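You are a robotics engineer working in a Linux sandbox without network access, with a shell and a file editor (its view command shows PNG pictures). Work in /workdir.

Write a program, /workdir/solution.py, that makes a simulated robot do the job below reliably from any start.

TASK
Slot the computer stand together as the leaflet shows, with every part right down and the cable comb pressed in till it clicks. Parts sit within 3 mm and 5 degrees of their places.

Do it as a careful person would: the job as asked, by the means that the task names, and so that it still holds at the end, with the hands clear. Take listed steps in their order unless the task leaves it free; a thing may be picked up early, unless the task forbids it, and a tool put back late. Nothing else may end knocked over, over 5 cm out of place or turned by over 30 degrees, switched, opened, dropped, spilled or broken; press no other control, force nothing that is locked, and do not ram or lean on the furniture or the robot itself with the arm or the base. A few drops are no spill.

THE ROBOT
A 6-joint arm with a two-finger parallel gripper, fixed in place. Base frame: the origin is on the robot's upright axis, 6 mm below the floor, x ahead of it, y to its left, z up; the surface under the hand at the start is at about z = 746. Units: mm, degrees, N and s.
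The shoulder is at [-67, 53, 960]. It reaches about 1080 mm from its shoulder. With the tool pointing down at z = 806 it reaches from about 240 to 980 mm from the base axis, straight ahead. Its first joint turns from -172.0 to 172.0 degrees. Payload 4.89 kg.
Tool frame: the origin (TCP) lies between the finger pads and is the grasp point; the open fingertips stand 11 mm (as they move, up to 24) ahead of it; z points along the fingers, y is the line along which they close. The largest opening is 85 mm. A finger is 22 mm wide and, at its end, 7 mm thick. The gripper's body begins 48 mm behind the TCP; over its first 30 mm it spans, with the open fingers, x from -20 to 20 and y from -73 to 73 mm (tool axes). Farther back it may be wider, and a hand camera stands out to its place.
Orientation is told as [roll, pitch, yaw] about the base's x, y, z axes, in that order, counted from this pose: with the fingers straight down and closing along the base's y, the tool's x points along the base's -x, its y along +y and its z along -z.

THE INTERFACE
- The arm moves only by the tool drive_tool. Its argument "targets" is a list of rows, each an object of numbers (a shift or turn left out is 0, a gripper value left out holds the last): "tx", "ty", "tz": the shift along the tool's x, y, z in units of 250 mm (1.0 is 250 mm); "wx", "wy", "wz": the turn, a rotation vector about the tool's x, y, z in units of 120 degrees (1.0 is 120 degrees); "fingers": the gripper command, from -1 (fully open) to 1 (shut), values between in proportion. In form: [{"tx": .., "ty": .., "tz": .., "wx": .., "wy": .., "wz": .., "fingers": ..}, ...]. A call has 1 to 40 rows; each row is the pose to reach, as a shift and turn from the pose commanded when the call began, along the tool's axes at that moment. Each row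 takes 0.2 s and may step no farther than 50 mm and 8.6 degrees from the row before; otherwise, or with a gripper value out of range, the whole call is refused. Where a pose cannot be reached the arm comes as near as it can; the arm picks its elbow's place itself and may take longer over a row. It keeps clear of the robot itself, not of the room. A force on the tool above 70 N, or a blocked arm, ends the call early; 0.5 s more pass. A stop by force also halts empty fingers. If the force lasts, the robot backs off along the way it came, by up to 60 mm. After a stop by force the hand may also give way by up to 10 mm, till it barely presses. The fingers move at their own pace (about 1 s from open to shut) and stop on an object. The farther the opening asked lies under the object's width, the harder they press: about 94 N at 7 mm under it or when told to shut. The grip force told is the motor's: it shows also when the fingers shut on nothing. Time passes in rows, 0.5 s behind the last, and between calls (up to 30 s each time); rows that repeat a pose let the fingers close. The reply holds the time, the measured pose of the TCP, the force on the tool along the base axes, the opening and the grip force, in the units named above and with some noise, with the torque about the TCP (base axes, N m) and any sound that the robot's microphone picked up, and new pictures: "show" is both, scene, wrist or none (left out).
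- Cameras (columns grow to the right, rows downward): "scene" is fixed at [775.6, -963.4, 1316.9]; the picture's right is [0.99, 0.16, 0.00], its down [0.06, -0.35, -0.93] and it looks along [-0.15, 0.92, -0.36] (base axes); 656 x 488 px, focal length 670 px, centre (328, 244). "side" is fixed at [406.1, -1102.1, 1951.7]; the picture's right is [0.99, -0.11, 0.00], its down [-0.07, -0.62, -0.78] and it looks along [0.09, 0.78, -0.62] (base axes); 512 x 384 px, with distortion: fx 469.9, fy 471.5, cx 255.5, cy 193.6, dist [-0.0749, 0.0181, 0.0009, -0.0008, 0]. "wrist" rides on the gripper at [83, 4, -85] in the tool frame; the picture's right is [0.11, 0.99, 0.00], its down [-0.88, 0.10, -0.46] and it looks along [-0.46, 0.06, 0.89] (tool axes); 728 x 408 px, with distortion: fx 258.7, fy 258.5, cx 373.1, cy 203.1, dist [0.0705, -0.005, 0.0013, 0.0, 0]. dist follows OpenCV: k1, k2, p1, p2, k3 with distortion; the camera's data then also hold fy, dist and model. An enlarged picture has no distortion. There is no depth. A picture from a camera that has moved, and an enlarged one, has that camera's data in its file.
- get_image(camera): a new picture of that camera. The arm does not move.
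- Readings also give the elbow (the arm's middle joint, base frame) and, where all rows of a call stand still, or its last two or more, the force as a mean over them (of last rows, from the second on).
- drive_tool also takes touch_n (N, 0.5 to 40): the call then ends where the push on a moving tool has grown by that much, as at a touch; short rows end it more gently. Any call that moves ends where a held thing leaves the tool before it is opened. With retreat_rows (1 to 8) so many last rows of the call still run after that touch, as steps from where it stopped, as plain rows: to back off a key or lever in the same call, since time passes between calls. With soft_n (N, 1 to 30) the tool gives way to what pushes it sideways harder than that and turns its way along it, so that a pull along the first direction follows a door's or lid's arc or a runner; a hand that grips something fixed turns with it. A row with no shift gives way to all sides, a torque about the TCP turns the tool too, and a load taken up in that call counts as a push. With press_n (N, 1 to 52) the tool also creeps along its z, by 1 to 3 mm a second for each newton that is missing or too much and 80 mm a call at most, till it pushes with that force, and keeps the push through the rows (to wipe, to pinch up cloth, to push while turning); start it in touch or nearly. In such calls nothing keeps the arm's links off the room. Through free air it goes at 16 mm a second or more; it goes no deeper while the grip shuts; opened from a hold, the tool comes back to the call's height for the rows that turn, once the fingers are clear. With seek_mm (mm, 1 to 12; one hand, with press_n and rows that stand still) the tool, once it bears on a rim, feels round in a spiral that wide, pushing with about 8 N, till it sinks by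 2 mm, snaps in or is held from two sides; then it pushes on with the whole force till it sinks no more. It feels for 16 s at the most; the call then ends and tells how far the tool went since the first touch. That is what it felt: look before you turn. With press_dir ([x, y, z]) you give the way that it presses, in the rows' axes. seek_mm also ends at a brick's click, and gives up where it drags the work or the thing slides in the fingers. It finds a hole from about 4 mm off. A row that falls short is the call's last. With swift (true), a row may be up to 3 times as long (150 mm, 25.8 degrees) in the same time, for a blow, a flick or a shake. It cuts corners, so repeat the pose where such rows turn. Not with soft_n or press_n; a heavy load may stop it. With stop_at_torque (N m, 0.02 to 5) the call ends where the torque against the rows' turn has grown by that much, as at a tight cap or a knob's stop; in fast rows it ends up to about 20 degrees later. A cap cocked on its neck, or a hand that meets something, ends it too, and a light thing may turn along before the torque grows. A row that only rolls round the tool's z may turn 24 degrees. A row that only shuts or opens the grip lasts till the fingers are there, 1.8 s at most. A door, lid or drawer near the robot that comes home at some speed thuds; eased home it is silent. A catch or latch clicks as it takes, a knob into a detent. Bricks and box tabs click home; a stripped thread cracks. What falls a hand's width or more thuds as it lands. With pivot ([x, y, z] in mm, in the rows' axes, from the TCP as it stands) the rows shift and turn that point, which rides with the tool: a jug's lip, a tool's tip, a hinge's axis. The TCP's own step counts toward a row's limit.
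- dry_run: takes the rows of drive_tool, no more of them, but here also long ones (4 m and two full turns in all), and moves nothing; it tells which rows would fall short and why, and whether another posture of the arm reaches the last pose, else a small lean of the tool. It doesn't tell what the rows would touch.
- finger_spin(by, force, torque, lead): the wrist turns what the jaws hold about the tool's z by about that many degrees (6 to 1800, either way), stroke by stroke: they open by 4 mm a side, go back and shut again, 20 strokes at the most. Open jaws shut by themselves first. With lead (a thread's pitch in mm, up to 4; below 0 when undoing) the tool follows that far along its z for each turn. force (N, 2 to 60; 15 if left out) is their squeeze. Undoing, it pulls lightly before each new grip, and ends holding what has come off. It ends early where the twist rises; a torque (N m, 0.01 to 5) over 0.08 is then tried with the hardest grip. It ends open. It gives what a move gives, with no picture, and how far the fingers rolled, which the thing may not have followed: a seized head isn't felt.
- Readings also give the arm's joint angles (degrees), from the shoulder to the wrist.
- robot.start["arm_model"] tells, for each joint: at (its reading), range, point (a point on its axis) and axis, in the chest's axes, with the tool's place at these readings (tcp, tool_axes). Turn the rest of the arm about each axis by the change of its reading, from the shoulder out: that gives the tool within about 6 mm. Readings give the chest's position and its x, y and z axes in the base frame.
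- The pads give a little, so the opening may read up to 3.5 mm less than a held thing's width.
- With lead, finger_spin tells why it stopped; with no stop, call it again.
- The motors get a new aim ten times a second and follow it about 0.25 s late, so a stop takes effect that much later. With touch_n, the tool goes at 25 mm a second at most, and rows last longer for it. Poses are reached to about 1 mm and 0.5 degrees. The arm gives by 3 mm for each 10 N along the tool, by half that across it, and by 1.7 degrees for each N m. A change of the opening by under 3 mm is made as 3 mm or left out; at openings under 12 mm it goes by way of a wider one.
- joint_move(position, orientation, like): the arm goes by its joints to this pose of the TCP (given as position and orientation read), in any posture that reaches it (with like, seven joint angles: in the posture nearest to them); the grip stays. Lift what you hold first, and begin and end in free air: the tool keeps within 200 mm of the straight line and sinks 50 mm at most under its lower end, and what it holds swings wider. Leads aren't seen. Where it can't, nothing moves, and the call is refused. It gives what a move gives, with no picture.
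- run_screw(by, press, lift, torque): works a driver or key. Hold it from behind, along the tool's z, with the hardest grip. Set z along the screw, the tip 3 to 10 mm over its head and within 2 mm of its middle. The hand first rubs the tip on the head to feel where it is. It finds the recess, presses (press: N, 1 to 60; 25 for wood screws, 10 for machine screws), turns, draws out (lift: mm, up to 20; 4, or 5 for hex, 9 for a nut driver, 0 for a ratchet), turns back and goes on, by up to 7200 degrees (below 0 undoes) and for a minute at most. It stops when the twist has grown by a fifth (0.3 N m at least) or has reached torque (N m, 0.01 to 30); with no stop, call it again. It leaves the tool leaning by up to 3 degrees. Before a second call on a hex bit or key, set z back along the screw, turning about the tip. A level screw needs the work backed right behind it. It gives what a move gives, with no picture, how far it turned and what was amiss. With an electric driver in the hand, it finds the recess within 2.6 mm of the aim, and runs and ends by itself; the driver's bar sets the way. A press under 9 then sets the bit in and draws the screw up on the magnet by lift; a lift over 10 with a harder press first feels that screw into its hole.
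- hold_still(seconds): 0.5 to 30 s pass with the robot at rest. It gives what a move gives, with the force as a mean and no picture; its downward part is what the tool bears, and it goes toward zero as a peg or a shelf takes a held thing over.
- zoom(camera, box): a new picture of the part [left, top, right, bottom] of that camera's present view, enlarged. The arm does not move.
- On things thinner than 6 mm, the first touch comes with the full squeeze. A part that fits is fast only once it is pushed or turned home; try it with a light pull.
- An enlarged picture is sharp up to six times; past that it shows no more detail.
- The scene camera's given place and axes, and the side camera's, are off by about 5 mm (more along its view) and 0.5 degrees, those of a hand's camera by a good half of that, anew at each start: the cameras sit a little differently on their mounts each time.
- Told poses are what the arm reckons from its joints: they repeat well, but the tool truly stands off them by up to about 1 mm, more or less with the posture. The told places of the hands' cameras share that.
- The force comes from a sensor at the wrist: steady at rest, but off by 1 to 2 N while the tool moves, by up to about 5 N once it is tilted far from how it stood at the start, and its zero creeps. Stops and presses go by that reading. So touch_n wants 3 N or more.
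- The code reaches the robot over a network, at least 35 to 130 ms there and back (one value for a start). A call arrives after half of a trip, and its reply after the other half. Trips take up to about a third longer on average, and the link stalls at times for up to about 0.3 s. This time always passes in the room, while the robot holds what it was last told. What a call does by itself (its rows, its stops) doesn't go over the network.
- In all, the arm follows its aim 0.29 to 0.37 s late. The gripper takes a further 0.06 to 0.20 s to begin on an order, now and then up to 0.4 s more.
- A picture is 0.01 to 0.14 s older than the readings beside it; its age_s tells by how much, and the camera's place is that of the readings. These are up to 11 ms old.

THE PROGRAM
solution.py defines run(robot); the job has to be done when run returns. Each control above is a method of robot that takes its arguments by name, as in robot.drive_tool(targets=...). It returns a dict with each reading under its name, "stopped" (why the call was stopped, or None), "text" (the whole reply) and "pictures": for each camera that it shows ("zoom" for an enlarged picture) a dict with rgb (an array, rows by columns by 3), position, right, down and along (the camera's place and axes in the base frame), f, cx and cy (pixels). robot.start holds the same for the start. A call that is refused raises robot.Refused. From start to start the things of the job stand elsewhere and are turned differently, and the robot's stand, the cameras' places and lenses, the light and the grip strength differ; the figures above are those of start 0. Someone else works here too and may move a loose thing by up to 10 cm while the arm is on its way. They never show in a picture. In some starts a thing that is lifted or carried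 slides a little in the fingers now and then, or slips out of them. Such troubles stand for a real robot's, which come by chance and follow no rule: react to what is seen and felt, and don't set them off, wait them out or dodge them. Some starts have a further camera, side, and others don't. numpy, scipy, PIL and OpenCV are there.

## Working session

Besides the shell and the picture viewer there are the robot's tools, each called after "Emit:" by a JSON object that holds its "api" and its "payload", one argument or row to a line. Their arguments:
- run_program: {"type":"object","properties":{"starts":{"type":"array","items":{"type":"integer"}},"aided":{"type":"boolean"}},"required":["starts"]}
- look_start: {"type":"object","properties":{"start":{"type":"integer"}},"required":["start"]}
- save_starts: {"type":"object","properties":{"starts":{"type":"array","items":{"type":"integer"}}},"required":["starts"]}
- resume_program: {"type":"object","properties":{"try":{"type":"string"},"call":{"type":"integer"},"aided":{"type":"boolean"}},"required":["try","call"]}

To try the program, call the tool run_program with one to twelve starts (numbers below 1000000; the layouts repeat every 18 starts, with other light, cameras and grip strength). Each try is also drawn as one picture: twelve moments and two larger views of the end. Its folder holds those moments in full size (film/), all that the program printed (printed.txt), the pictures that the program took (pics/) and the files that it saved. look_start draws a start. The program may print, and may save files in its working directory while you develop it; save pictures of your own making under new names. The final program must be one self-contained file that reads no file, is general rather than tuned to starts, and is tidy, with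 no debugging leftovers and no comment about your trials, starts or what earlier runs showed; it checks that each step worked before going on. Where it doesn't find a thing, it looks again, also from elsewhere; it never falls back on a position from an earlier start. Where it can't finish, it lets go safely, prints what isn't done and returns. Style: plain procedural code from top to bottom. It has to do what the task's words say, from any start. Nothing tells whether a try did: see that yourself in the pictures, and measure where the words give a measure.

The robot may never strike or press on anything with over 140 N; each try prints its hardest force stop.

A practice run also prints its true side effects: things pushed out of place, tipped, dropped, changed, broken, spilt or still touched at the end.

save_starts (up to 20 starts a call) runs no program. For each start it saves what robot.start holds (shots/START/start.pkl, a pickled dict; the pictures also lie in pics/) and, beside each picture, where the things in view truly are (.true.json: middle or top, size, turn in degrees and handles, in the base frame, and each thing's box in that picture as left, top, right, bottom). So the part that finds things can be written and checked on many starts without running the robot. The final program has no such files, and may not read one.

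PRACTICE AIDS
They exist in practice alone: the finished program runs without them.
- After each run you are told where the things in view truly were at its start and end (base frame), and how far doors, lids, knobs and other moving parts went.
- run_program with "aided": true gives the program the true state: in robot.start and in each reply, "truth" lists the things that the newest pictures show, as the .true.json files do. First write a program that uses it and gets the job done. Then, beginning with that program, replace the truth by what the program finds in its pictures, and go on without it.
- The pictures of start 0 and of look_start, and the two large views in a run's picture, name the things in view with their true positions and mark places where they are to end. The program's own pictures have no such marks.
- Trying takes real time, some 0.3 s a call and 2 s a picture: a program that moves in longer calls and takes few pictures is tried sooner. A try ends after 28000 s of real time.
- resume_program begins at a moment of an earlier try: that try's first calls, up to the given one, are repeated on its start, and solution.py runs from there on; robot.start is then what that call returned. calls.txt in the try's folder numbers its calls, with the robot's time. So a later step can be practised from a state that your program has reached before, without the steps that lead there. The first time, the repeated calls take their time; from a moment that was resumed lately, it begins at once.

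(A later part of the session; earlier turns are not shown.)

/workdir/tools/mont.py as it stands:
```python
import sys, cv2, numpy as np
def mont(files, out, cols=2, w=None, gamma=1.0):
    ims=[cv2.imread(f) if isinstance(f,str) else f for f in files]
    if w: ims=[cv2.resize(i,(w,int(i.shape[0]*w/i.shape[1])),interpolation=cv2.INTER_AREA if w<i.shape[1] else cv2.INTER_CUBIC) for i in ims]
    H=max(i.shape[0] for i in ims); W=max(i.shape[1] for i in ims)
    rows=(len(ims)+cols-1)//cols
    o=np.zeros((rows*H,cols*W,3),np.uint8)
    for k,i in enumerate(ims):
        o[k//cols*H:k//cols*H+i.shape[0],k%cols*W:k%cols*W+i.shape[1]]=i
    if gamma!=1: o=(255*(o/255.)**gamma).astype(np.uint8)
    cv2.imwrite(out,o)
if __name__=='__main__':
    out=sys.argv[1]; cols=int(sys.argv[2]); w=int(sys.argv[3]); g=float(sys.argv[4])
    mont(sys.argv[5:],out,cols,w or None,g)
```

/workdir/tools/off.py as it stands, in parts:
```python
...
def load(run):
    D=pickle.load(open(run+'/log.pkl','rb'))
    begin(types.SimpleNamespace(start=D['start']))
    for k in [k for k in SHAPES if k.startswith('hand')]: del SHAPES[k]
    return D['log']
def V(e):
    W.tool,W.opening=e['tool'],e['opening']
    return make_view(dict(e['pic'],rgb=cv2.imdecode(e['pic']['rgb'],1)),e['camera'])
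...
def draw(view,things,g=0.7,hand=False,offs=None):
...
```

```bash
cd /workdir && ls && wc -l src/*.py dev/*.py tools/*.py && cat src/10_geom.py
```

```text
dev
pics
runs
shots
solution.py
src
start0
tools
v
  239 src/10_geom.py
  186 src/20_see.py
  131 src/40_move.py
   92 dev/aided.py
   66 dev/base.py
   42 dev/hooks.py
   31 dev/survey.py
    6 tools/lm.py
   14 tools/mont.py
   34 tools/off.py
   13 tools/rect.py
    8 tools/shotsum.py
   19 tools/t_cal.py
   19 tools/t_trouble.py
  900 total
"""Slot the computer stand together: comb, cheeks, plain rail, slotted rails, front stops, rest pads.

Every thing is a set of convex blocks whose edges are matched to the pictures. Poses are 4 x 4
matrices in the base frame; units are mm, degrees and N.
"""
from itertools import product
from types import SimpleNamespace

import cv2
import numpy as np
from scipy.spatial import ConvexHull
from scipy.spatial.transform import Rotation

# What is known so far: the robot, the arm's pose, the cameras' errors, the kit's scale, the things.
W = SimpleNamespace()


# ---------------------------------------------------------------- poses

def pose(x=0.0, y=0.0, z=0.0, roll=0.0, pitch=0.0, yaw=0.0):
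    T = np.eye(4)
    T[:3, :3] = Rotation.from_euler('xyz', [roll, pitch, yaw], degrees=True).as_matrix()
    T[:3, 3] = x, y, z
    return T


def from_step(step):
    """The pose for a shift and a rotation vector in degrees."""
    T = np.eye(4)
    T[:3, :3] = Rotation.from_rotvec(step[3:], degrees=True).as_matrix()
    T[:3, 3] = step[:3]
    return T


def step_between(A, B):
    """The shift and rotation vector that lead from A to B, in the axes of A."""
    T = inv(A) @ B
    return np.r_[T[:3, 3], Rotation.from_matrix(T[:3, :3]).as_rotvec(degrees=True)]


def inv(T):
    return np.linalg.inv(T)


def apply(T, points):
    return np.asarray(points) @ T[:3, :3].T + T[:3, 3]


def norm(vectors):
    return np.linalg.norm(vectors, axis=-1)


def unit(vectors):
    return vectors / (norm(vectors)[..., None] + 1e-12)


def wrap(angle):
    return (angle + 180.0) % 360.0 - 180.0


def heading(vector):
    return np.degrees(np.arctan2(vector[1], vector[0]))


def raised(T, height):
    return pose(z=height) @ T


def lean_of(T):
    """The angle between a thing's z and the vertical."""
    return np.degrees(np.arccos(np.clip(T[2, 2], -1, 1)))


FINGERS_DOWN = pose(pitch=180)


# ---------------------------------------------------------------- shapes

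def block(x, y, z, top=0.0, bottom=0.0, side=0.0):
    """The corners of a box with chamfers at its top, its bottom and its upright edges."""
    corners = []
    for height, inset in ((z[0], bottom), (z[0] + bottom, 0), (z[1] - top, 0), (z[1], top)):
        for a, b in ((max(inset, side), inset), (inset, max(inset, side))):
            corners += product((x[0] + a, x[1] - a), (y[0] + b, y[1] - b), [height])
    return np.unique(np.array(corners, float), axis=0)


def plate(outline, half):
    """The corners of a plate with this outline in x and z."""
    return np.array([(x, y, z) for x, z in outline for y in (-half, half)], float)


def gap_to(solids, points):
    """How far each point is outside the solids at least (below 0 inside)."""
    return np.min([(points @ planes[:, :3].T + planes[:, 3]).max(-1) for planes in solids], axis=0)


def shape(blocks, colour, holes=(), unseen=(), shortest=4.0, rounded=False, scaled=True):
    """A model: its solids, points on its edges with their two faces, and points on its skin.

    Holes are (x, y, half length, half width) in the plane z = 0. Unseen blocks give no edges.
    Of a rounded model only the outline shows as an edge.
    """
    hulls = [ConvexHull(corners) for corners in [*blocks, *unseen]]
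    solids = [np.unique(hull.equations.round(6), axis=0) for hull in hulls]
    lines, skin = [], []
    for index, hull in enumerate(hulls):
        for i, j in ((i, j) for i, near in enumerate(hull.neighbors) for j in near if i < j):
            faces = hull.equations[[i, j], :3]
            a, b = hull.points[np.intersect1d(hull.simplices[i], hull.simplices[j])]
            skin += list(np.linspace(a, b, 2 + int(norm(b - a) / 8)))
            if faces[0] @ faces[1] < 0.99 and index < len(blocks) and norm(b - a) >= shortest:
                lines.append((a, b, faces[0], faces[1], 0))
    for x, y, dx, dy in holes:
        rim = np.array([(x - dx, y - dy, 0), (x + dx, y - dy, 0), (x + dx, y + dy, 0), (x - dx, y + dy, 0)])
        lines += [(rim[k - 1], rim[k], (0, 0, 1), (0, 0, 1), 1) for k in range(4)]
    rows = []
    for a, b, face1, face2, hole in lines:
        count = int(2 * np.sqrt(norm(b - a)))
        rows += [np.r_[a + (b - a) * (k + 1) / (count + 1), unit(b - a), face1, face2, hole]
                 for k in range(count)]
    rows = np.array(rows).reshape(-1, 13)
    # Where two blocks join there is no edge: one of its faces lies against the other block.
    for own, other in ((6, 9), (9, 6)):
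        face, beside = rows[:, own:own + 3], rows[:, other:other + 3]
        inward = -unit(beside - face * np.sum(face * beside, axis=1, keepdims=True))
        rows = rows[gap_to(solids, rows[:, :3] + 0.1 * face + 0.3 * inward) > 0]
    skin = np.unique(np.round(skin, 1), axis=0)
    return SimpleNamespace(
        solids=solids, hulls=hulls, skin=skin, colour=colour, rounded=rounded, scaled=scaled,
        middle=(skin.min(0) + skin.max(0)) / 2, radius=norm(np.ptp(skin, axis=0)) / 2,
        points=rows[:, :3], along=rows[:, 3:6], face1=rows[:, 6:9], face2=rows[:, 9:12], hole=rows[:, 12] > 0)


# The kit at scale 1. Each part's x is its length, and it is gripped across its y. The plane z = 0 is
# the top of the foot, the rack and a rail, the shoulder of a cheek, stop or pad, and the comb's sole.
FOOT_HEIGHT, RACK_HEIGHT, BOARD_HEIGHT = 17.0, 16.0, 8.0
CHEEK_X, SOCKET_Y, SOCKET_DEPTH, PEG_X = 95.0, -35.0, 6.0, 55.0
NOTCH_X, NOTCH_FLOOR, SLOPE = 68.0, 63.2, 0.342


def cheek_shape():
    blocks = [block((x - 10.4, x + 10.4), (-4.5, 4.5), (0, NOTCH_FLOOR + SLOPE * x))
              for x in (-NOTCH_X, 0, NOTCH_X)]
    for left, right in ((-92, -78.4), (-57.6, -10.4), (10.4, 57.6), (78.4, 92)):
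        outline = []
        for x, inward in ((left, 1), (right, -1)):
            cut = 0.0 if abs(x) == 92 else 1.8
            rim = x + inward * cut
            outline += [(x, 0), (x, 75 + SLOPE * x - 1.3 * cut), (rim, 75 + SLOPE * rim)]
        blocks.append(plate(outline, 4.5))
    tabs = [block(x, (-4.5, 4.5), (-11, 0), bottom=2) for x in ((-72, -48), (28, 72))]
    return shape(blocks, 'wood', unseen=tabs)


def rail_shape():
    feet = [block(x, (-10, 10), (-24, -16), bottom=2) for x in ((-130, -100), (-90, 90), (100, 130))]
    blocks = [block((-130, 130), (-10, 10), (-16, 0))] + feet
    return shape(blocks, 'wood', holes=[(x, 0, 8.4, 5.4) for x in (-PEG_X, PEG_X)], shortest=8)


def pegged_shape(half, height, colour):
    body = block((-half, half), (-10, 10), (0, height), 1.2, 1.2, 1.2)
    return shape([body, block((-8, 8), (-5, 5), (-10, 0), bottom=1.6)], colour, rounded=True)


def comb_shape():
    teeth = [block((x - 3.65, x + 3.65), (-9, 9), (12, 20), top=1) for x in (-12.35, 0, 12.35)]
    return shape([block((-16, 16), (-9, 9), (0, 12), bottom=1.6)] + teeth, 'teal', rounded=True)


def foot_shape():
    slots = [(x, y, 4.9, half) for x in (-CHEEK_X, CHEEK_X) for y, half in ((-60, 12.4), (50, 22.4))]
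    slab = block((-125, 125), (-100, 100), (-FOOT_HEIGHT, 0), side=5)
    return shape([slab], 'wood', holes=slots + [(0, SOCKET_Y, 16.4, 9.4)], shortest=20)


def leaflet_shape():
    sheet = plate([(0, 1.5), (2.6, 0), (154.6, 263.5), (152, 265)], 210)
    prop = plate([(20, 0), (193, 0), (193, 3), (120, 200)], 170)
    return shape([sheet], 'white', unseen=[prop], scaled=False)


SHAPES = {
    'foot': foot_shape(), 'cheek': cheek_shape(), 'rail': rail_shape(), 'comb': comb_shape(),
    'stop': pegged_shape(12, 30, 'orange'), 'pad': pegged_shape(16, 12, 'black'),
    'rack': shape([block((-115, 115), (-120, 120), (-RACK_HEIGHT, 0), side=3)], 'wood', shortest=20),
    'leaflet': leaflet_shape(),
}


def fingertip(opening):
    """How far the fingertips stand ahead of the TCP; they swing on 57 mm links."""
    return np.sqrt(57.0 ** 2 - (opening / 2 - 6) ** 2) - 33.1


def hand_at(T, opening):
    """The gripper with its camera, as a thing."""
    kind = f'hand {opening:.0f}'
    if kind not in SHAPES:
        y, tip = round(opening) / 2, fingertip(opening)
        pad = block((-11, 11), (y, y + 7), (tip - 37, tip))
        back = np.r_[block((-8, 8), (y + 6, y + 12), (tip - 7, tip - 6)),
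                     block((-8, 8), (y + 6, y + 14), (tip - 38, tip - 14))]
        links = np.r_[block((-15, 15), (y, y + 29), (tip - 46, tip - 37)),
                      block((-20, 20), (6, 58 + y / 3), (-80, -62 + y / 4))]
        body = np.r_[block((-20, 20), (-20, 20), (-49, -48)), block((-39, 39), (-42, 42), (-150, -80))]
        rest = [back, back * [1, -1, 1], links, links * [1, -1, 1], body,
                block((-64, -38), (-20, 20), (-145, -85)), block((-48, 48), (-48, 48), (-290, -150), side=25)]
        SHAPES[kind] = shape([pad, pad * [1, -1, 1]], None, unseen=rest, scaled=False)
        camera = shape([block((-22, 32), (-22, 22), (-40, 12))], None).skin + W.mount[:3, 3]
        SHAPES[kind].skin = np.r_[SHAPES[kind].skin, camera]
    return thing_at(kind, T)


def thing_at(kind, T):
    return SimpleNamespace(kind=kind, shape=SHAPES[kind], T=T, match=0.0, holes=0.0, fitted=False)


def scale_of(thing):
    return W.scale if thing.shape.scaled else 1.0


def to_room(thing, points):
    return apply(thing.T, np.asarray(points) * scale_of(thing))


def to_model(thing, points):
    return apply(inv(thing.T), points) / scale_of(thing)


def middle_of(thing):
    return to_room(thing, thing.shape.middle)


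def others(*things):
    return [other for other in W.things if all(other is not thing for thing in things)]
```

```bash
cd /workdir && cat src/20_see.py src/40_move.py
```

```text
# ---------------------------------------------------------------- pictures

def told_pose(picture):
    T = np.eye(4)
    axes = np.c_[picture['right'], picture['down'], picture['along']]
    T[:3, :3], T[:3, 3] = Rotation.from_matrix(axes).as_matrix(), picture['position']
    return T


def lens_of(picture):
    """The camera matrix, for pixels counted from the middle of the first one."""
    return np.array([[picture['f'], 0, picture['cx'] - 0.5],
                     [0, picture.get('fy', picture['f']), picture['cy'] - 0.5], [0, 0, 1]])


def make_view(picture, camera):
    """A picture without distortion, with its camera, its grain and the hand as it stood."""
    K, rgb = lens_of(picture), np.asarray(picture['rgb'], np.float32)
    if picture.get('dist') is not None:
        maps = cv2.initUndistortRectifyMap(K, np.array(picture['dist'], float), None, K,
                                           rgb.shape[1::-1], cv2.CV_32F)
        rgb = cv2.remap(rgb, *maps, cv2.INTER_CUBIC, borderMode=cv2.BORDER_REPLICATE)
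    rgb = cv2.GaussianBlur(rgb.clip(0, 255), (0, 0), 0.8)
    grain = max(0.4, float(np.median(norm(rgb[:, 2:] - rgb[:, :-2]))) / 2)
    return SimpleNamespace(rgb=rgb, K=K, told=told_pose(picture), camera=camera, grain=grain,
                           hand=hand_at(W.tool, W.opening), maps={})


def eye_of(view):
    return view.told @ W.camera_error[view.camera]


def project(view, points):
    """Pixels of these points, their places in the camera's axes, and whether the picture has them."""
    local = apply(inv(eye_of(view)), points)
    pixels = local[..., :2] / np.maximum(local[..., 2:], 1) * view.K.diagonal()[:2] + view.K[:2, 2]
    limit = np.array(view.rgb.shape[1::-1]) - 4
    return pixels, local, (local[..., 2] > 20) & np.all((pixels > 3) & (pixels < limit), axis=-1)


def hidden(points, eye, things, swell):
    """Whether one of these things, swollen by so much, lies between the eye and each point."""
    covered = np.zeros(len(points), bool)
    for thing in things:
        starts, end = to_model(thing, points), to_model(thing, eye)
        for planes in thing.shape.solids:
            at_start = starts @ planes[:, :3].T + planes[:, 3] - swell
            change = planes[:, :3] @ end + planes[:, 3] - swell - at_start
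            crossing = -at_start / np.where(change == 0, 1e-9, change)
            enters = np.where(change < 0, crossing, 0).max(1).clip(0)
            covered |= enters < np.where(change >= 0, crossing, 1).min(1).clip(None, 1)
    return covered


def edges_in_sight(thing, eye, blockers):
    """Which of a thing's edge points show from this eye."""
    model = thing.shape
    toward = unit(to_model(thing, eye) - model.points)
    front1, front2 = np.sum(toward * model.face1, 1) > 0, np.sum(toward * model.face2, 1) > 0
    shown = np.flatnonzero(front1 ^ front2 if model.rounded else front1 | front2)
    shown = shown[~hidden(to_room(thing, model.points[shown]), eye, [thing], -0.05)]
    points = to_room(thing, model.points[shown])
    return shown[~hidden(points + 2.5 * unit(eye - points), eye, blockers, 0.7)]


def wide_view():
    return make_view(W.robot.get_image(camera='wrist')['pictures']['wrist'], 'wrist')


def zoomed_views(points, times, count, camera='wrist'):
    """Up to count enlarged pictures that together show as many of these points as they can."""
    lens = W.robot.start['pictures'][camera]
    eye = (W.tool @ W.mount if camera == 'wrist' else told_pose(lens)) @ W.camera_error[camera]
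    local = apply(inv(eye), points)
    local = local[local[:, 2] > 0.6 * norm(local[:, :2])]
    if not len(local):
        return []
    distortion = np.zeros(5) if lens.get('dist') is None else np.array(lens['dist'], float)
    pixels = cv2.projectPoints(local, np.zeros(3), np.zeros(3), lens_of(lens), distortion)[0][:, 0]
    size = np.array(np.shape(lens['rgb'])[1::-1], float)
    pixels, half, views = pixels[np.all((pixels > 0) & (pixels < size), axis=1)], size / times / 2, []
    enough = 0.04 * len(pixels)
    centres = np.array(list(product(*np.linspace(half, size - half, 41).T)))
    while len(views) < count and len(pixels) > enough:
        reach = (np.abs(pixels - centres[:, None]) / half).max(-1)
        best = np.argmax(np.sum((reach < 0.95) * (2 - reach ** 4), axis=1))
        if np.sum(reach[best] < 0.95) <= enough:
            break
        box = np.r_[centres[best] - half, centres[best] + half].clip(0, np.tile(size, 2))
        reply = W.robot.zoom(camera=camera, box=box.tolist())
        views.append(make_view(reply['pictures']['zoom'], camera))
        pixels = pixels[reach[best] >= 0.95]
    return views


# ---------------------------------------------------------------- fitting a model to pictures

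def edge_offsets(thing, view, shown, reach):
    """Look across each shown edge, within about reach mm, for where the picture has it.

    Gives the offsets in mm (NaN where there is no edge), the size of a pixel there, the points,
    and the direction in which each offset is measured.
    """
    points = to_room(thing, thing.shape.points[shown])
    along = thing.shape.along[shown] @ thing.T[:3, :3].T
    across = unit(np.cross(along, points - eye_of(view)[:3, 3]))
    pixels = project(view, points)[0]
    tangent = unit(project(view, points + along)[0] - pixels)
    normal = tangent[:, ::-1] * [-1, 1]
    mm = 1 / np.sum((project(view, points + across)[0] - pixels) * normal, axis=1)
    width = np.maximum(reach / np.abs(mm), 2.0)
    steps = np.arange(-int(width.max()) - 3, int(width.max()) + 4)
    line = pixels[:, None] + steps[:, None] * normal[:, None]
    profile = np.mean([cv2.remap(view.rgb, (line + k * tangent[:, None]).astype(np.float32), None,
                                 cv2.INTER_LINEAR, borderMode=cv2.BORDER_REPLICATE)
                       for k in (-2.4, -1.2, 0, 1.2, 2.4)], axis=0)
    slope = norm(profile[:, 2:] - profile[:, :-2]) / 2
    left, mid, right, steps = slope[:, :-2], slope[:, 1:-1], slope[:, 2:], steps[2:-2]
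    peak = (mid >= left) & (mid > right) & (mid > 1.8 * view.grain + 0.004 * norm(profile[:, 2:-2]))
    merit = peak * (np.abs(steps) <= width[:, None]) * np.sqrt(mid) * np.exp(-(steps / width[:, None]) ** 2)
    best = np.arange(len(points)), merit.argmax(1)
    fraction = (left[best] - right[best]) / (2 * (left[best] - 2 * mid[best] + right[best]) - 1e-6)
    return np.where(merit[best] > 0, (steps[best[1]] + fraction) * mm, np.nan), np.abs(mm), points, across


def fit(thing, views, freedom, reach=4.0, camera_freedom=(0, 0), scale_freedom=0.0, blockers=None):
    """Move a thing's model onto its edges in the views, and note how well it matches (0 to 1).

    Freedom says by how much it may be off along and about its own axes; the camera's place and
    turn and the kit's scale are fitted too where they are given freedom.
    """
    blockers = others(thing) if blockers is None else blockers
    spread = np.r_[freedom, np.repeat(camera_freedom, 3), scale_freedom] + 1e-6
    total, sighted = np.zeros(13), None
    thing.match = thing.holes = 0.0
    for window in np.geomspace(reach, 0.7, 7):
        if sighted is None or np.abs(step_between(sighted, thing.T)).max() > 1.5:
            sighted = thing.T
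            in_sight = [edges_in_sight(thing, eye_of(view)[:3, 3], blockers + [view.hand]) for view in views]
        rows = []
        for view, shown in zip(views, in_sight):
            shown = shown[project(view, to_room(thing, thing.shape.points[shown]))[2]]
            if len(shown):
                offset, mm, points, across = edge_offsets(thing, view, shown, window)
                effects = [sign * np.c_[across @ T[:3, :3],
                                        np.radians(np.cross(points - T[:3, 3], across)) @ T[:3, :3]]
                           for sign, T in ((1, thing.T), (-1, eye_of(view)))]
                growth = np.sum((points - thing.T[:3, 3]) * across, axis=1)
                rows.append(np.c_[effects[0], effects[1], growth, offset, mm, thing.shape.hole[shown]])
        if sum(map(len, rows)) < 12:
            return 0.0
        rows = np.concatenate(rows)
        found = ~np.isnan(rows[:, 13])
        effect, offset, mm, hole = rows[:, :13], np.nan_to_num(rows[:, 13]), rows[:, 14], rows[:, 15] > 0
        change = np.zeros(13)
        for tolerance in (0.6, 0.4, 0.25, 0.25):
            miss = (offset - effect @ change) / np.maximum(tolerance * window, 0.5 * mm)
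            weight = found / (1 + miss ** 2) ** 2 / (0.3 ** 2 + mm ** 2)
            change = np.linalg.solve(effect.T * weight @ effect + np.diag(spread ** -2),
                                     effect.T @ (weight * offset) - total / spread ** 2)
        total += change
        thing.T = thing.T @ from_step(change[:6])
        W.camera_error[views[0].camera] = W.camera_error[views[0].camera] @ from_step(change[6:12])
        W.scale *= 1 + change[12]
    agrees = found * np.exp(-((offset - effect @ change) / (0.45 + 0.5 * mm)) ** 2)
    thing.match = agrees[~hole].sum() / (np.sum(~hole) + 3)
    thing.holes = agrees[hole].sum() / (np.sum(hole) + 3)
    return thing.match


def level_freedom(thing, shift=10.0, rise=10.0, turn=10.0, tip=0.0):
    """Freedom in a thing's own axes for sliding, rising, turning about the vertical and tipping."""
    upright = thing.T[2, :3] ** 2
    upright = np.where(upright < 0.02, 0, np.where(upright > 0.98, 1, upright))
    return np.r_[shift + (rise - shift) * upright, tip + (turn - tip) * upright]


def close_views(thing, count):
    """Enlarged pictures of a thing from where the hand is, as large as count of them allow."""
    eye = W.tool @ W.mount
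    shown = edges_in_sight(thing, eye[:3, 3], others(thing) + [hand_at(W.tool, W.opening)])
    distance = norm(middle_of(thing) - eye[:3, 3])
    times = np.clip(0.8 * count ** 0.75 * distance / (thing.shape.radius + 12), 1.7, 5)
    return zoomed_views(to_room(thing, thing.shape.points[shown]), times, count)


# ---------------------------------------------------------------- moving

def take_readings(reply):
    W.tool = pose(*reply['position'], *reply['orientation']) @ FINGERS_DOWN
    W.opening = reply['gripper_width']
    W.force = np.array(reply.get('mean force', reply['wrist_force']), float)
    return reply


def base_turn(place):
    """The first joint's angle with the upright tool over this place."""
    out = place[:2] - W.axis
    return heading(out) - np.degrees(np.arcsin(np.clip(W.side_step / norm(out), -1, 1)))


def yaw_of(T):
    """The tool's turn about the vertical, apart from its lean."""
    R = (T @ FINGERS_DOWN)[:3, :3]
    return heading((R[0, 0] + R[1, 1], R[1, 0] - R[0, 1]))


def wrist_turn(T):
    """The last joint's angle at this pose of the tool."""
    wrist = T[:3, 3] - W.wrist_length * T[:3, 2]
    sideways = pose(yaw=base_turn(wrist))[:3, 1]
    return heading((sideways @ T[:3, 1], sideways @ T[:3, 0]))


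def in_reach(T):
    wrist = T[:3, 3] - W.wrist_length * T[:3, 2]
    out = norm(wrist[:2] - W.axis)
    return 260 < out and np.hypot(np.sqrt(out**2-134**2) - 100, wrist[2] - 960) < 808 and abs(wrist_turn(T)) < 173


def way_between(A, B, stride):
    """Poses along the straight way from A to B, turning the way round that the wrist allows."""
    turn = wrap(yaw_of(B) - yaw_of(A))
    wanted = wrap(base_turn(B[:3, 3]) - base_turn(A[:3, 3])) - wrist_turn(B) + wrist_turn(A)
    turn += 360 * round((wanted - turn) / 360)
    lean = step_between(A, pose(yaw=-turn) @ B) * [0, 0, 0, 1, 1, 1]
    count = int(max(norm(B[:3, 3] - A[:3, 3]) / stride, (abs(turn) + norm(lean)) / 8)) + 1
    way = []
    for part in np.arange(1, count + 1) / count:
        T = pose(yaw=part * turn) @ A @ from_step(part * lean)
        T[:3, 3] = A[:3, 3] + part * (B[:3, 3] - A[:3, 3])
        way.append(T)
    return way


def drive(way, opening=None, **options):
    """Send poses as rows, and keep track of the pose commanded, from which rows are counted."""
    for first in range(0, len(way), 20):
        chunk = way[first:first + 20]
        steps = [step_between(W.aim, T) / np.repeat([250, 120], 3) for T in chunk]
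        rows = [dict(zip(('tx', 'ty', 'tz', 'wx', 'wy', 'wz'), step.tolist())) for step in steps]
        if opening is not None:
            rows[0]['fingers'] = float(np.clip(1 - opening / 42.5, -1, 1))
        reply = take_readings(W.robot.drive_tool(targets=rows, **options))
        play = np.repeat([0.55, 0.28], 3)
        off = step_between(W.tool, chunk[-1])
        if reply['stopped'] or 'press_n' in options:
            off[np.abs(off) > 1.5 * play] = 0
        if reply['stopped'] or 'press_n' in options or norm(W.force) < 4:
            off = off.clip(-play, play)
        W.aim = W.tool @ from_step(off)
        if reply['stopped']:
            break
    return reply


def move(*stations, stride=45.0, opening=None, **options):
    """Go through the stations in straight lines."""
    way = [T for A, B in zip((W.aim,) + stations, stations) for T in way_between(A, B, stride)]
    return drive(way, opening, **options)


def set_fingers(opening):
    return drive([W.aim], opening)


def clearance(points, obstacles):
    """The least gap between these points and the obstacles or the table."""
    least = points[:, 2].min() - W.table
    for thing in obstacles:
        local = to_model(thing, points)
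        local = local[norm(local - thing.shape.middle) < thing.shape.radius + 40]
        if len(local):
            least = min(least, gap_to(thing.shape.solids, local).min() * scale_of(thing))
    return least


def travel(goal, opening=None):
    """Go up, across and down to the goal, high enough for the hand and its load to clear all things."""
    load = hand_at(np.eye(4), max(W.opening, opening or 0)).shape.skin[::3]
    if W.held:
        load = np.r_[load, apply(W.grip, W.held.shape.skin[::2] * W.scale)]
    lowest = W.table + 75 - min((load @ T[2, :3]).min() for T in (W.aim, goal))
    if norm(goal[:2, 3] - W.aim[:2, 3]) < 10 and norm(step_between(W.aim, goal)[3:]) < 10:
        stations = [goal]
    else:
        for height in max(lowest, min(W.aim[2, 3], goal[2, 3])) + np.arange(0, 300, 20):
            ends = [raised(T, max(0, height - T[2, 3])) for T in (W.aim, goal)]
            swept = np.concatenate([apply(T, load) for T in way_between(*ends, 15.0)])
            if clearance(swept, others(W.held)) > 18:
                break
        stations = [ends[0], ends[0], ends[1], ends[1], goal]
    reply = move(*stations, goal, goal, opening=opening)
    if W.held:
        W.held.T = W.tool @ W.grip
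    return not reply['stopped'] and norm(W.tool[:3, 3] - goal[:3, 3]) < 5


def viewpoint(target, distance, yaw, slant=15.0, roll=0.0, pitch=0.0):
    """The tool's pose that has the target at this distance from the camera, slant degrees off its z."""
    T = pose(*target, roll, pitch, yaw) @ FINGERS_DOWN
    back = distance * np.array([np.sin(np.radians(slant)), 0, -np.cos(np.radians(slant))])
    return T @ pose(*(back - W.mount[:3, 3]))


def begin(robot):
    start, arm = robot.start, robot.start['arm_model']
    W.robot, W.things, W.held, W.grip, W.scale, W.table = robot, [], None, None, 1.0, 742.0
    W.camera_error = {camera: np.eye(4) for camera in start['pictures']}
    take_readings(start)
    W.aim = W.tool
    W.mount = inv(W.tool) @ told_pose(start['pictures']['wrist'])
    W.axis = np.array(arm['point'][0][:2])
    W.wrist_length = norm(np.subtract(arm['tcp'], arm['point'][5]) @ np.transpose(arm['axis'][6:]))
    W.side_step = np.subtract(arm['point'][6], arm['point'][0]) @ arm['axis'][1]
```

```bash
cd /workdir && cat dev/aided.py dev/hooks.py tools/off.py
```

```text
GRIPS={'comb':(0,9,18),'cheek':(8,46,9),'rail':(0,-15,20),'stop':(0,12,20),'pad':(0,2.5,20)}
ENGAGE={'comb':6,'cheek':11,'rail':24,'stop':10,'pad':10}
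def look_at(t,yaw,opening=None):
    M=middle_of(t); big=t.shape.radius>50; vs=[]
    for T in (viewpoint(M,230 if big else 200,yaw,5)@pose(y=50),viewpoint(M,230 if big else 200,yaw,24)):
        for k in range(10):
            if in_reach(T) and clearance(to_room(hand_at(T,85),hand_at(T,85).shape.skin),W.things)>20: break
            T[:2,3]*=0.99; T[2,3]+=10
        travel(T,opening); vs+=close_views(t,2 if big else 1)
    T0=t.T; m=fit(t,vs,level_freedom(t),4); dbg('look',t.kind,m,t.holes,step_between(T0,t.T)); return m
def inhand(t,tag):
    t.T=W.tool@W.grip; T0=t.T; W.tag=tag+' '+t.kind
    vs=close_views(t,2 if t.shape.radius>50 else 1)
    m=fit(t,vs,[6,.3,6,.5,8,.5],4); d=step_between(T0,t.T)
    tr=[u for u in true_things(W.robot.truth) if u.kind==t.kind]
    u=min(tr,key=lambda u:norm(middle_of(u)-middle_of(t))) if tr else None
    t.T=T0
    dbg('  ',tag,m,d,'true',None if u is None else (T0[:3,:3].T@(middle_of(u)-middle_of(t)),u.tilt))
    return d
def do(t,base,local,sym=True):
    s=W.scale; x,z,w=GRIPS[t.kind]
    opts=[]
    for flip in (0,180):
        G=pose(x*s,0,z*s+fingertip(w*s),yaw=flip)@FINGERS_DOWN
        for turn in ((0,180) if sym else (0,)):
            L=local@pose(yaw=turn); a,b=t.T@G,base.T@L@G
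            if in_reach(a) and in_reach(b): opts.append((abs(wrist_turn(a))+abs(wrist_turn(b))+(500 if flip and not sym else 0),G,L))
    if not opts: dbg('NOREACH'); return True
    _,G,L=min(opts,key=lambda o:o[0])
    W.tag=t.kind; op=w*s+14
    for k in range(3):
        if look_at(t,yaw_of(t.T@G),op)>0.55: break
        travel(raised(W.aim,100)); wide_view(); T0=t.T
        t.T=min([u for u in true_things(W.robot.truth) if u.name==t.name],key=lambda u:norm(middle_of(u)-middle_of(t))).T; dbg('MOVED',step_between(T0,t.T))
    A=t.T@G; h=hand_at(A,op); dbg('  clear',clearance(to_room(h,h.shape.skin),others(t)))
    travel(raised(A,45)); W.tag='low '+t.kind; wide_view(); r=move(A,stride=5,touch_n=6); W.tag='at '+t.kind; wide_view()
    set_fingers(0); W.held=t; W.grip=inv(W.tool)@t.T
    g=step_between(inv(G),W.grip); dbg('  grip',g,W.opening,r['stopped'],W.force); W.grip=inv(G)@from_step(g*[1,0,1,0,1,0])
    inhand(t,'grip')
    move(raised(W.aim,16),stride=6)
    goal=lambda: base.T@L@inv(W.grip)
    travel(raised(goal(),ENGAGE[t.kind]*s+25))
    W.tag='base'; T0=base.T; m=fit(base,close_views(base,3),level_freedom(base,rise=.5),4); dbg('  base',m,base.holes,step_between(T0,base.T))
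    inhand(t,'hover'); W.tag='scene '+t.kind; zoomed_views(np.r_[to_room(t,t.shape.points)],5,2 if t.shape.radius>50 else 1,'scene')
    if W.opening<5: dbg('LOST'); W.held=None; set_fingers(85); travel(raised(W.aim,150)); wide_view(); dbg(W.robot.truth); return False
    move(raised(goal(),ENGAGE[t.kind]*s+4),stride=8)
    r=move(raised(goal(),-4),stride=3,touch_n=10); dbg('  touch',step_between(base.T@L,W.tool@W.grip),W.force,bool(r['stopped']))
    for f in ((25,52) if t.kind=='comb' else (20,)):
        r=drive([W.aim]*6,press_n=f); dbg('  press',step_between(base.T@L,W.tool@W.grip),W.force,[l for l in r['text'].split('\n') if 'heard' in l])
    drive([W.aim]*4,press_n=2)
    set_fingers(op); W.held=None; t.T=base.T@L
    move(raised(W.aim,60),stride=15)
    W.tag='check'; T0=t.T; m=fit(t,close_views(t,2 if t.shape.radius>50 else 1),[2,2,5,2,2,2],3); dbg('  check',m,step_between(T0,t.T)); 
    if t.kind!='rail': t.T=T0
    return True
def run(robot):
    begin(robot)
    eye=told_pose(robot.start['pictures']['scene'])
    spot=eye[:3,3]+eye[:3,2]*(W.table-eye[2,3])/eye[2,2]
    az=heading(spot); seen=[]
    def note():
        for t in robot.truth:
            if not any(u['name']==t['name'] and norm(np.subtract(u['centre'],t['centre']))<10 for u in seen): seen.append(t)
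    W.tag='high'
    for a in az+np.array([25,0,-25,-50]):
        travel(pose(yaw=a)@pose(640,0,1130)@FINGERS_DOWN); wide_view(); note()
    f=[t for t in seen if t['name']=='stand foot'][-1]
    W.scale=f['size'][0]/250; W.table=f['foot_top_z'][0]
    W.things=true_things(seen)
    foot=[t for t in W.things if t.kind=='foot'][-1]; P=foot.T[:3,3]; az=heading(P)
    W.tag='cal'; vs=[]
    for d,yaw,roll,pitch in ((300,0,0,0),(240,-80,0,0),(240,70,0,0),(240,0,20,12),(240,0,-20,-12),(170,0,0,0)):
        travel(viewpoint(P,d,az+yaw,18,roll,pitch)); vs+=close_views(foot,2)
    for r in (6,2): m=fit(foot,vs,[10,10,10,0,0,5],r,(4,.5),.05)
    dbg('cal',m,foot.holes,W.scale); W.tag='scal'; zoomed_views(to_room(foot,foot.shape.points),5,3,'scene')
    W.tag='mid'
    for r,ys in ((-90,(-400,-200,0,200,400)),(90,(400,250,0,-250,-400))):
        for y in ys:
            T=pose(*P[:2],W.table+270,yaw=az)@pose(r,y)@FINGERS_DOWN
            while not in_reach(T) or clearance(to_room(hand_at(T,85),hand_at(T,85).shape.skin),W.things)<30: T[:2,3]*=0.98
            travel(T); wide_view(); note()
    W.things=[foot]+[t for t in true_things(seen) if t.kind!='foot']; dbg([t.name for t in W.things])
    N=lambda n:[t for t in W.things if t.name==n]; s=W.scale
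    jobs=[(N('cable comb')[0],foot,pose(0,SOCKET_Y*s,-SOCKET_DEPTH*s))] if not N('cable comb')[0].tilt else []
    ch=sorted(N('side cheek'),key=lambda t:norm(t.T[:3,3]-P))
    jobs+=[(c,foot,pose(x*s,yaw=90),False) for c,x in zip(ch,(95,-95))]
    rails=N('plain rail')[:1]+N('slotted rail')
    jobs+=[(r,foot,pose(0,y*s,(NOTCH_FLOOR+16+SLOPE*y)*s)) for r,y in zip(rails,(0,-68,68))]
    jobs+=[(t,rails[1],pose(x*s)) for t,x in zip(N('front stop'),(55,-55))]+[(t,rails[2],pose(x*s)) for t,x in zip(N('rest pad'),(55,-55))]
    for j in jobs:
        if not do(*j): break
    travel(raised(W.aim,100))


# ======== development hooks (not part of the final program)
import pickle, time, traceback
LOG = []
NAMES = {'stand foot':'foot','side cheek':'cheek','slotted rail':'rail','plain rail':'rail','front stop':'stop','rest pad':'pad','cable comb':'comb','cheek rack':'rack','computer stand leaflet':'leaflet'}
def dbg(*a):
    with np.printoptions(precision=2, suppress=True, linewidth=200):
        print(*[round(float(x),2) if isinstance(x,(float,np.floating)) else x for x in a], file=open('dbg.txt','a'))
class Spy:
    def __init__(s, robot):
        s._r = robot; s.start = robot.start; s.Refused = robot.Refused; s.truth = robot.start.get('truth'); s.n = 0; s.npic=0; s.busy=0
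    def __getattr__(s, name):
        def call(**kw):
            t=time.time(); r = getattr(s._r, name)(**kw); s.n += 1; s.busy+=time.time()-t
            if r.get('truth') is not None: s.truth = r['truth']
            for k, c in r.get('pictures', {}).items():
                LOG.append(dict(pic=dict(c, rgb=cv2.imencode('.png', c['rgb'])[1]), camera=kw.get('camera'), tool=W.tool, opening=W.opening, truth=r.get('truth'), tag=getattr(W,'tag',''), n=s.n,
                    state=dict(scale=W.scale, table=W.table, err=dict(W.camera_error), things=[(t.kind,t.T.copy(),t.fitted) for t in W.things], grip=W.grip)))
            if 'position' in r:
                known=('clock','position','orientation','wrist_','mean force','gripper_width','grip_force','joint','elbow','chest')
                extra=[l[:170] for l in r['text'].split('\n') if not l.startswith(known)]
                opts={k:v for k,v in kw.items() if k!='targets'}
                print(s.n, r['clock'], name, len(kw.get('targets',[])), opts, r['position'], r['orientation'], 'F', r['wrist_force'], r['wrist_torque'], 'w', r['gripper_width'], r['grip_force'], 'j7', r['joint angles'][6], extra, file=open('moves.txt','a'))
            return r
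        return call
def true_things(truth):
    out=[]
    for t in truth:
        if t['name'] in NAMES:
            k=NAMES[t['name']]; th=thing_at(k,None); th.name=t['name']; th.tilt=t['tilt']
            th.T=pose(*t['centre'],yaw=t['yaw']+(90 if k in('cheek','leaflet') else 0))@pose(*(-th.shape.middle*scale_of(th)))
            out.append(th)
    return out
_run = run
def run(robot):
    t0=time.time(); spy=Spy(robot)
    try: _run(spy)
    except Exception: dbg(traceback.format_exc()); raise
    finally:
        pickle.dump(dict(start=robot.start, log=LOG), open('log.pkl','wb'))
        dbg('real', time.time()-t0, 'robot', spy.busy, 'pics', len(LOG), 'calls', spy.n)
import sys,glob,pickle,types,time
sys.path.insert(0,'/workdir/tools')
from mont import mont
exec(''.join(open(f).read() for f in sorted(glob.glob('/workdir/src/*.py')))+'\ndef run(r): pass\n'+open('/workdir/dev/hooks.py').read())
np.set_printoptions(precision=2,suppress=True,linewidth=200)
def dbg(*a): print(*[round(float(x),2) if isinstance(x,(float,np.floating)) else x for x in a])
def load(run):
    D=pickle.load(open(run+'/log.pkl','rb'))
    begin(types.SimpleNamespace(start=D['start']))
    for k in [k for k in SHAPES if k.startswith('hand')]: del SHAPES[k]
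    return D['log']
def V(e):
    W.tool,W.opening=e['tool'],e['opening']
    return make_view(dict(e['pic'],rgb=cv2.imdecode(e['pic']['rgb'],1)),e['camera'])
def restore(e):
    s=e['state']; W.scale,W.table,W.camera_error,W.grip=s['scale'],s['table'],dict(s['err']),s['grip']; W.things=[thing_at(k,T) for k,T,f in s['things']]
def alltruth(L):
    seen={}
    for e in L:
        for t in e['truth'] or []:
            if not any(u['name']==t['name'] and norm(np.subtract(u['centre'],t['centre']))<10 for u in seen.values()): seen[len(seen)]=t
    f=[t for t in seen.values() if t['name']=='stand foot'][0]
    W.scale=f['size'][0]/250; W.table=f['foot_top_z'][0]
    return true_things(seen.values())
def draw(view,things,g=0.7,hand=False,offs=None):
    im=(255*(view.rgb[...,::-1]/max(np.percentile(view.rgb,99),60)).clip(0,1)**g).astype(np.uint8).copy()
    for t in things:
        sh=edges_in_sight(t,eye_of(view)[:3,3],[o for o in things if o is not t]+[view.hand])
        px,_,ok=project(view,to_room(t,t.shape.points[sh]))
        for p in px[ok]: cv2.circle(im,tuple((p*16).astype(int)),14,(0,0,255),-1,cv2.LINE_AA,4)
    if hand:
        px,_,ok=project(view,to_room(view.hand,view.hand.shape.skin))
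        for p in px[ok]: cv2.circle(im,tuple((p*16).astype(int)),14,(0,255,0),-1,cv2.LINE_AA,4)
    return im
```

```bash
cd /workdir && cat tools/mont.py && ls runs | head -50 && cat > tools/t_show.py <<'EOF'
exec(open('/workdir/tools/off.py').read())
run=sys.argv[1]; tag=sys.argv[2]
L=load('runs/'+run)
ims=[draw(V(e),[]) for e in L if e['tag']==tag]
print(len(ims))
ims=ims[:6]
while len(ims)%2: ims.append(ims[0]*0)
cv2.imwrite('v/a.png',np.vstack([np.hstack(ims[i:i+2]) for i in range(0,len(ims),2)]))
EOF
python3 tools/t_show.py 011_start7 high
```

```text
import sys, cv2, numpy as np
def mont(files, out, cols=2, w=None, gamma=1.0):
    ims=[cv2.imread(f) if isinstance(f,str) else f for f in files]
    if w: ims=[cv2.resize(i,(w,int(i.shape[0]*w/i.shape[1])),interpolation=cv2.INTER_AREA if w<i.shape[1] else cv2.INTER_CUBIC) for i in ims]
    H=max(i.shape[0] for i in ims); W=max(i.shape[1] for i in ims)
    rows=(len(ims)+cols-1)//cols
    o=np.zeros((rows*H,cols*W,3),np.uint8)
    for k,i in enumerate(ims):
        o[k//cols*H:k//cols*H+i.shape[0],k%cols*W:k%cols*W+i.shape[1]]=i
    if gamma!=1: o=(255*(o/255.)**gamma).astype(np.uint8)
    cv2.imwrite(out,o)
if __name__=='__main__':
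    out=sys.argv[1]; cols=int(sys.argv[2]); w=int(sys.argv[3]); g=float(sys.argv[4])
    mont(sys.argv[5:],out,cols,w or None,g)
002_start0
004_start14
005_start18
006_start18
007_start18
008_start19
009_start0
009_start14
010_start1
010_start3
011_start10
011_start12
011_start13
011_start15
011_start17
011_start2
011_start4
011_start5
011_start6
011_start7
011_start8
011_start9
4
```

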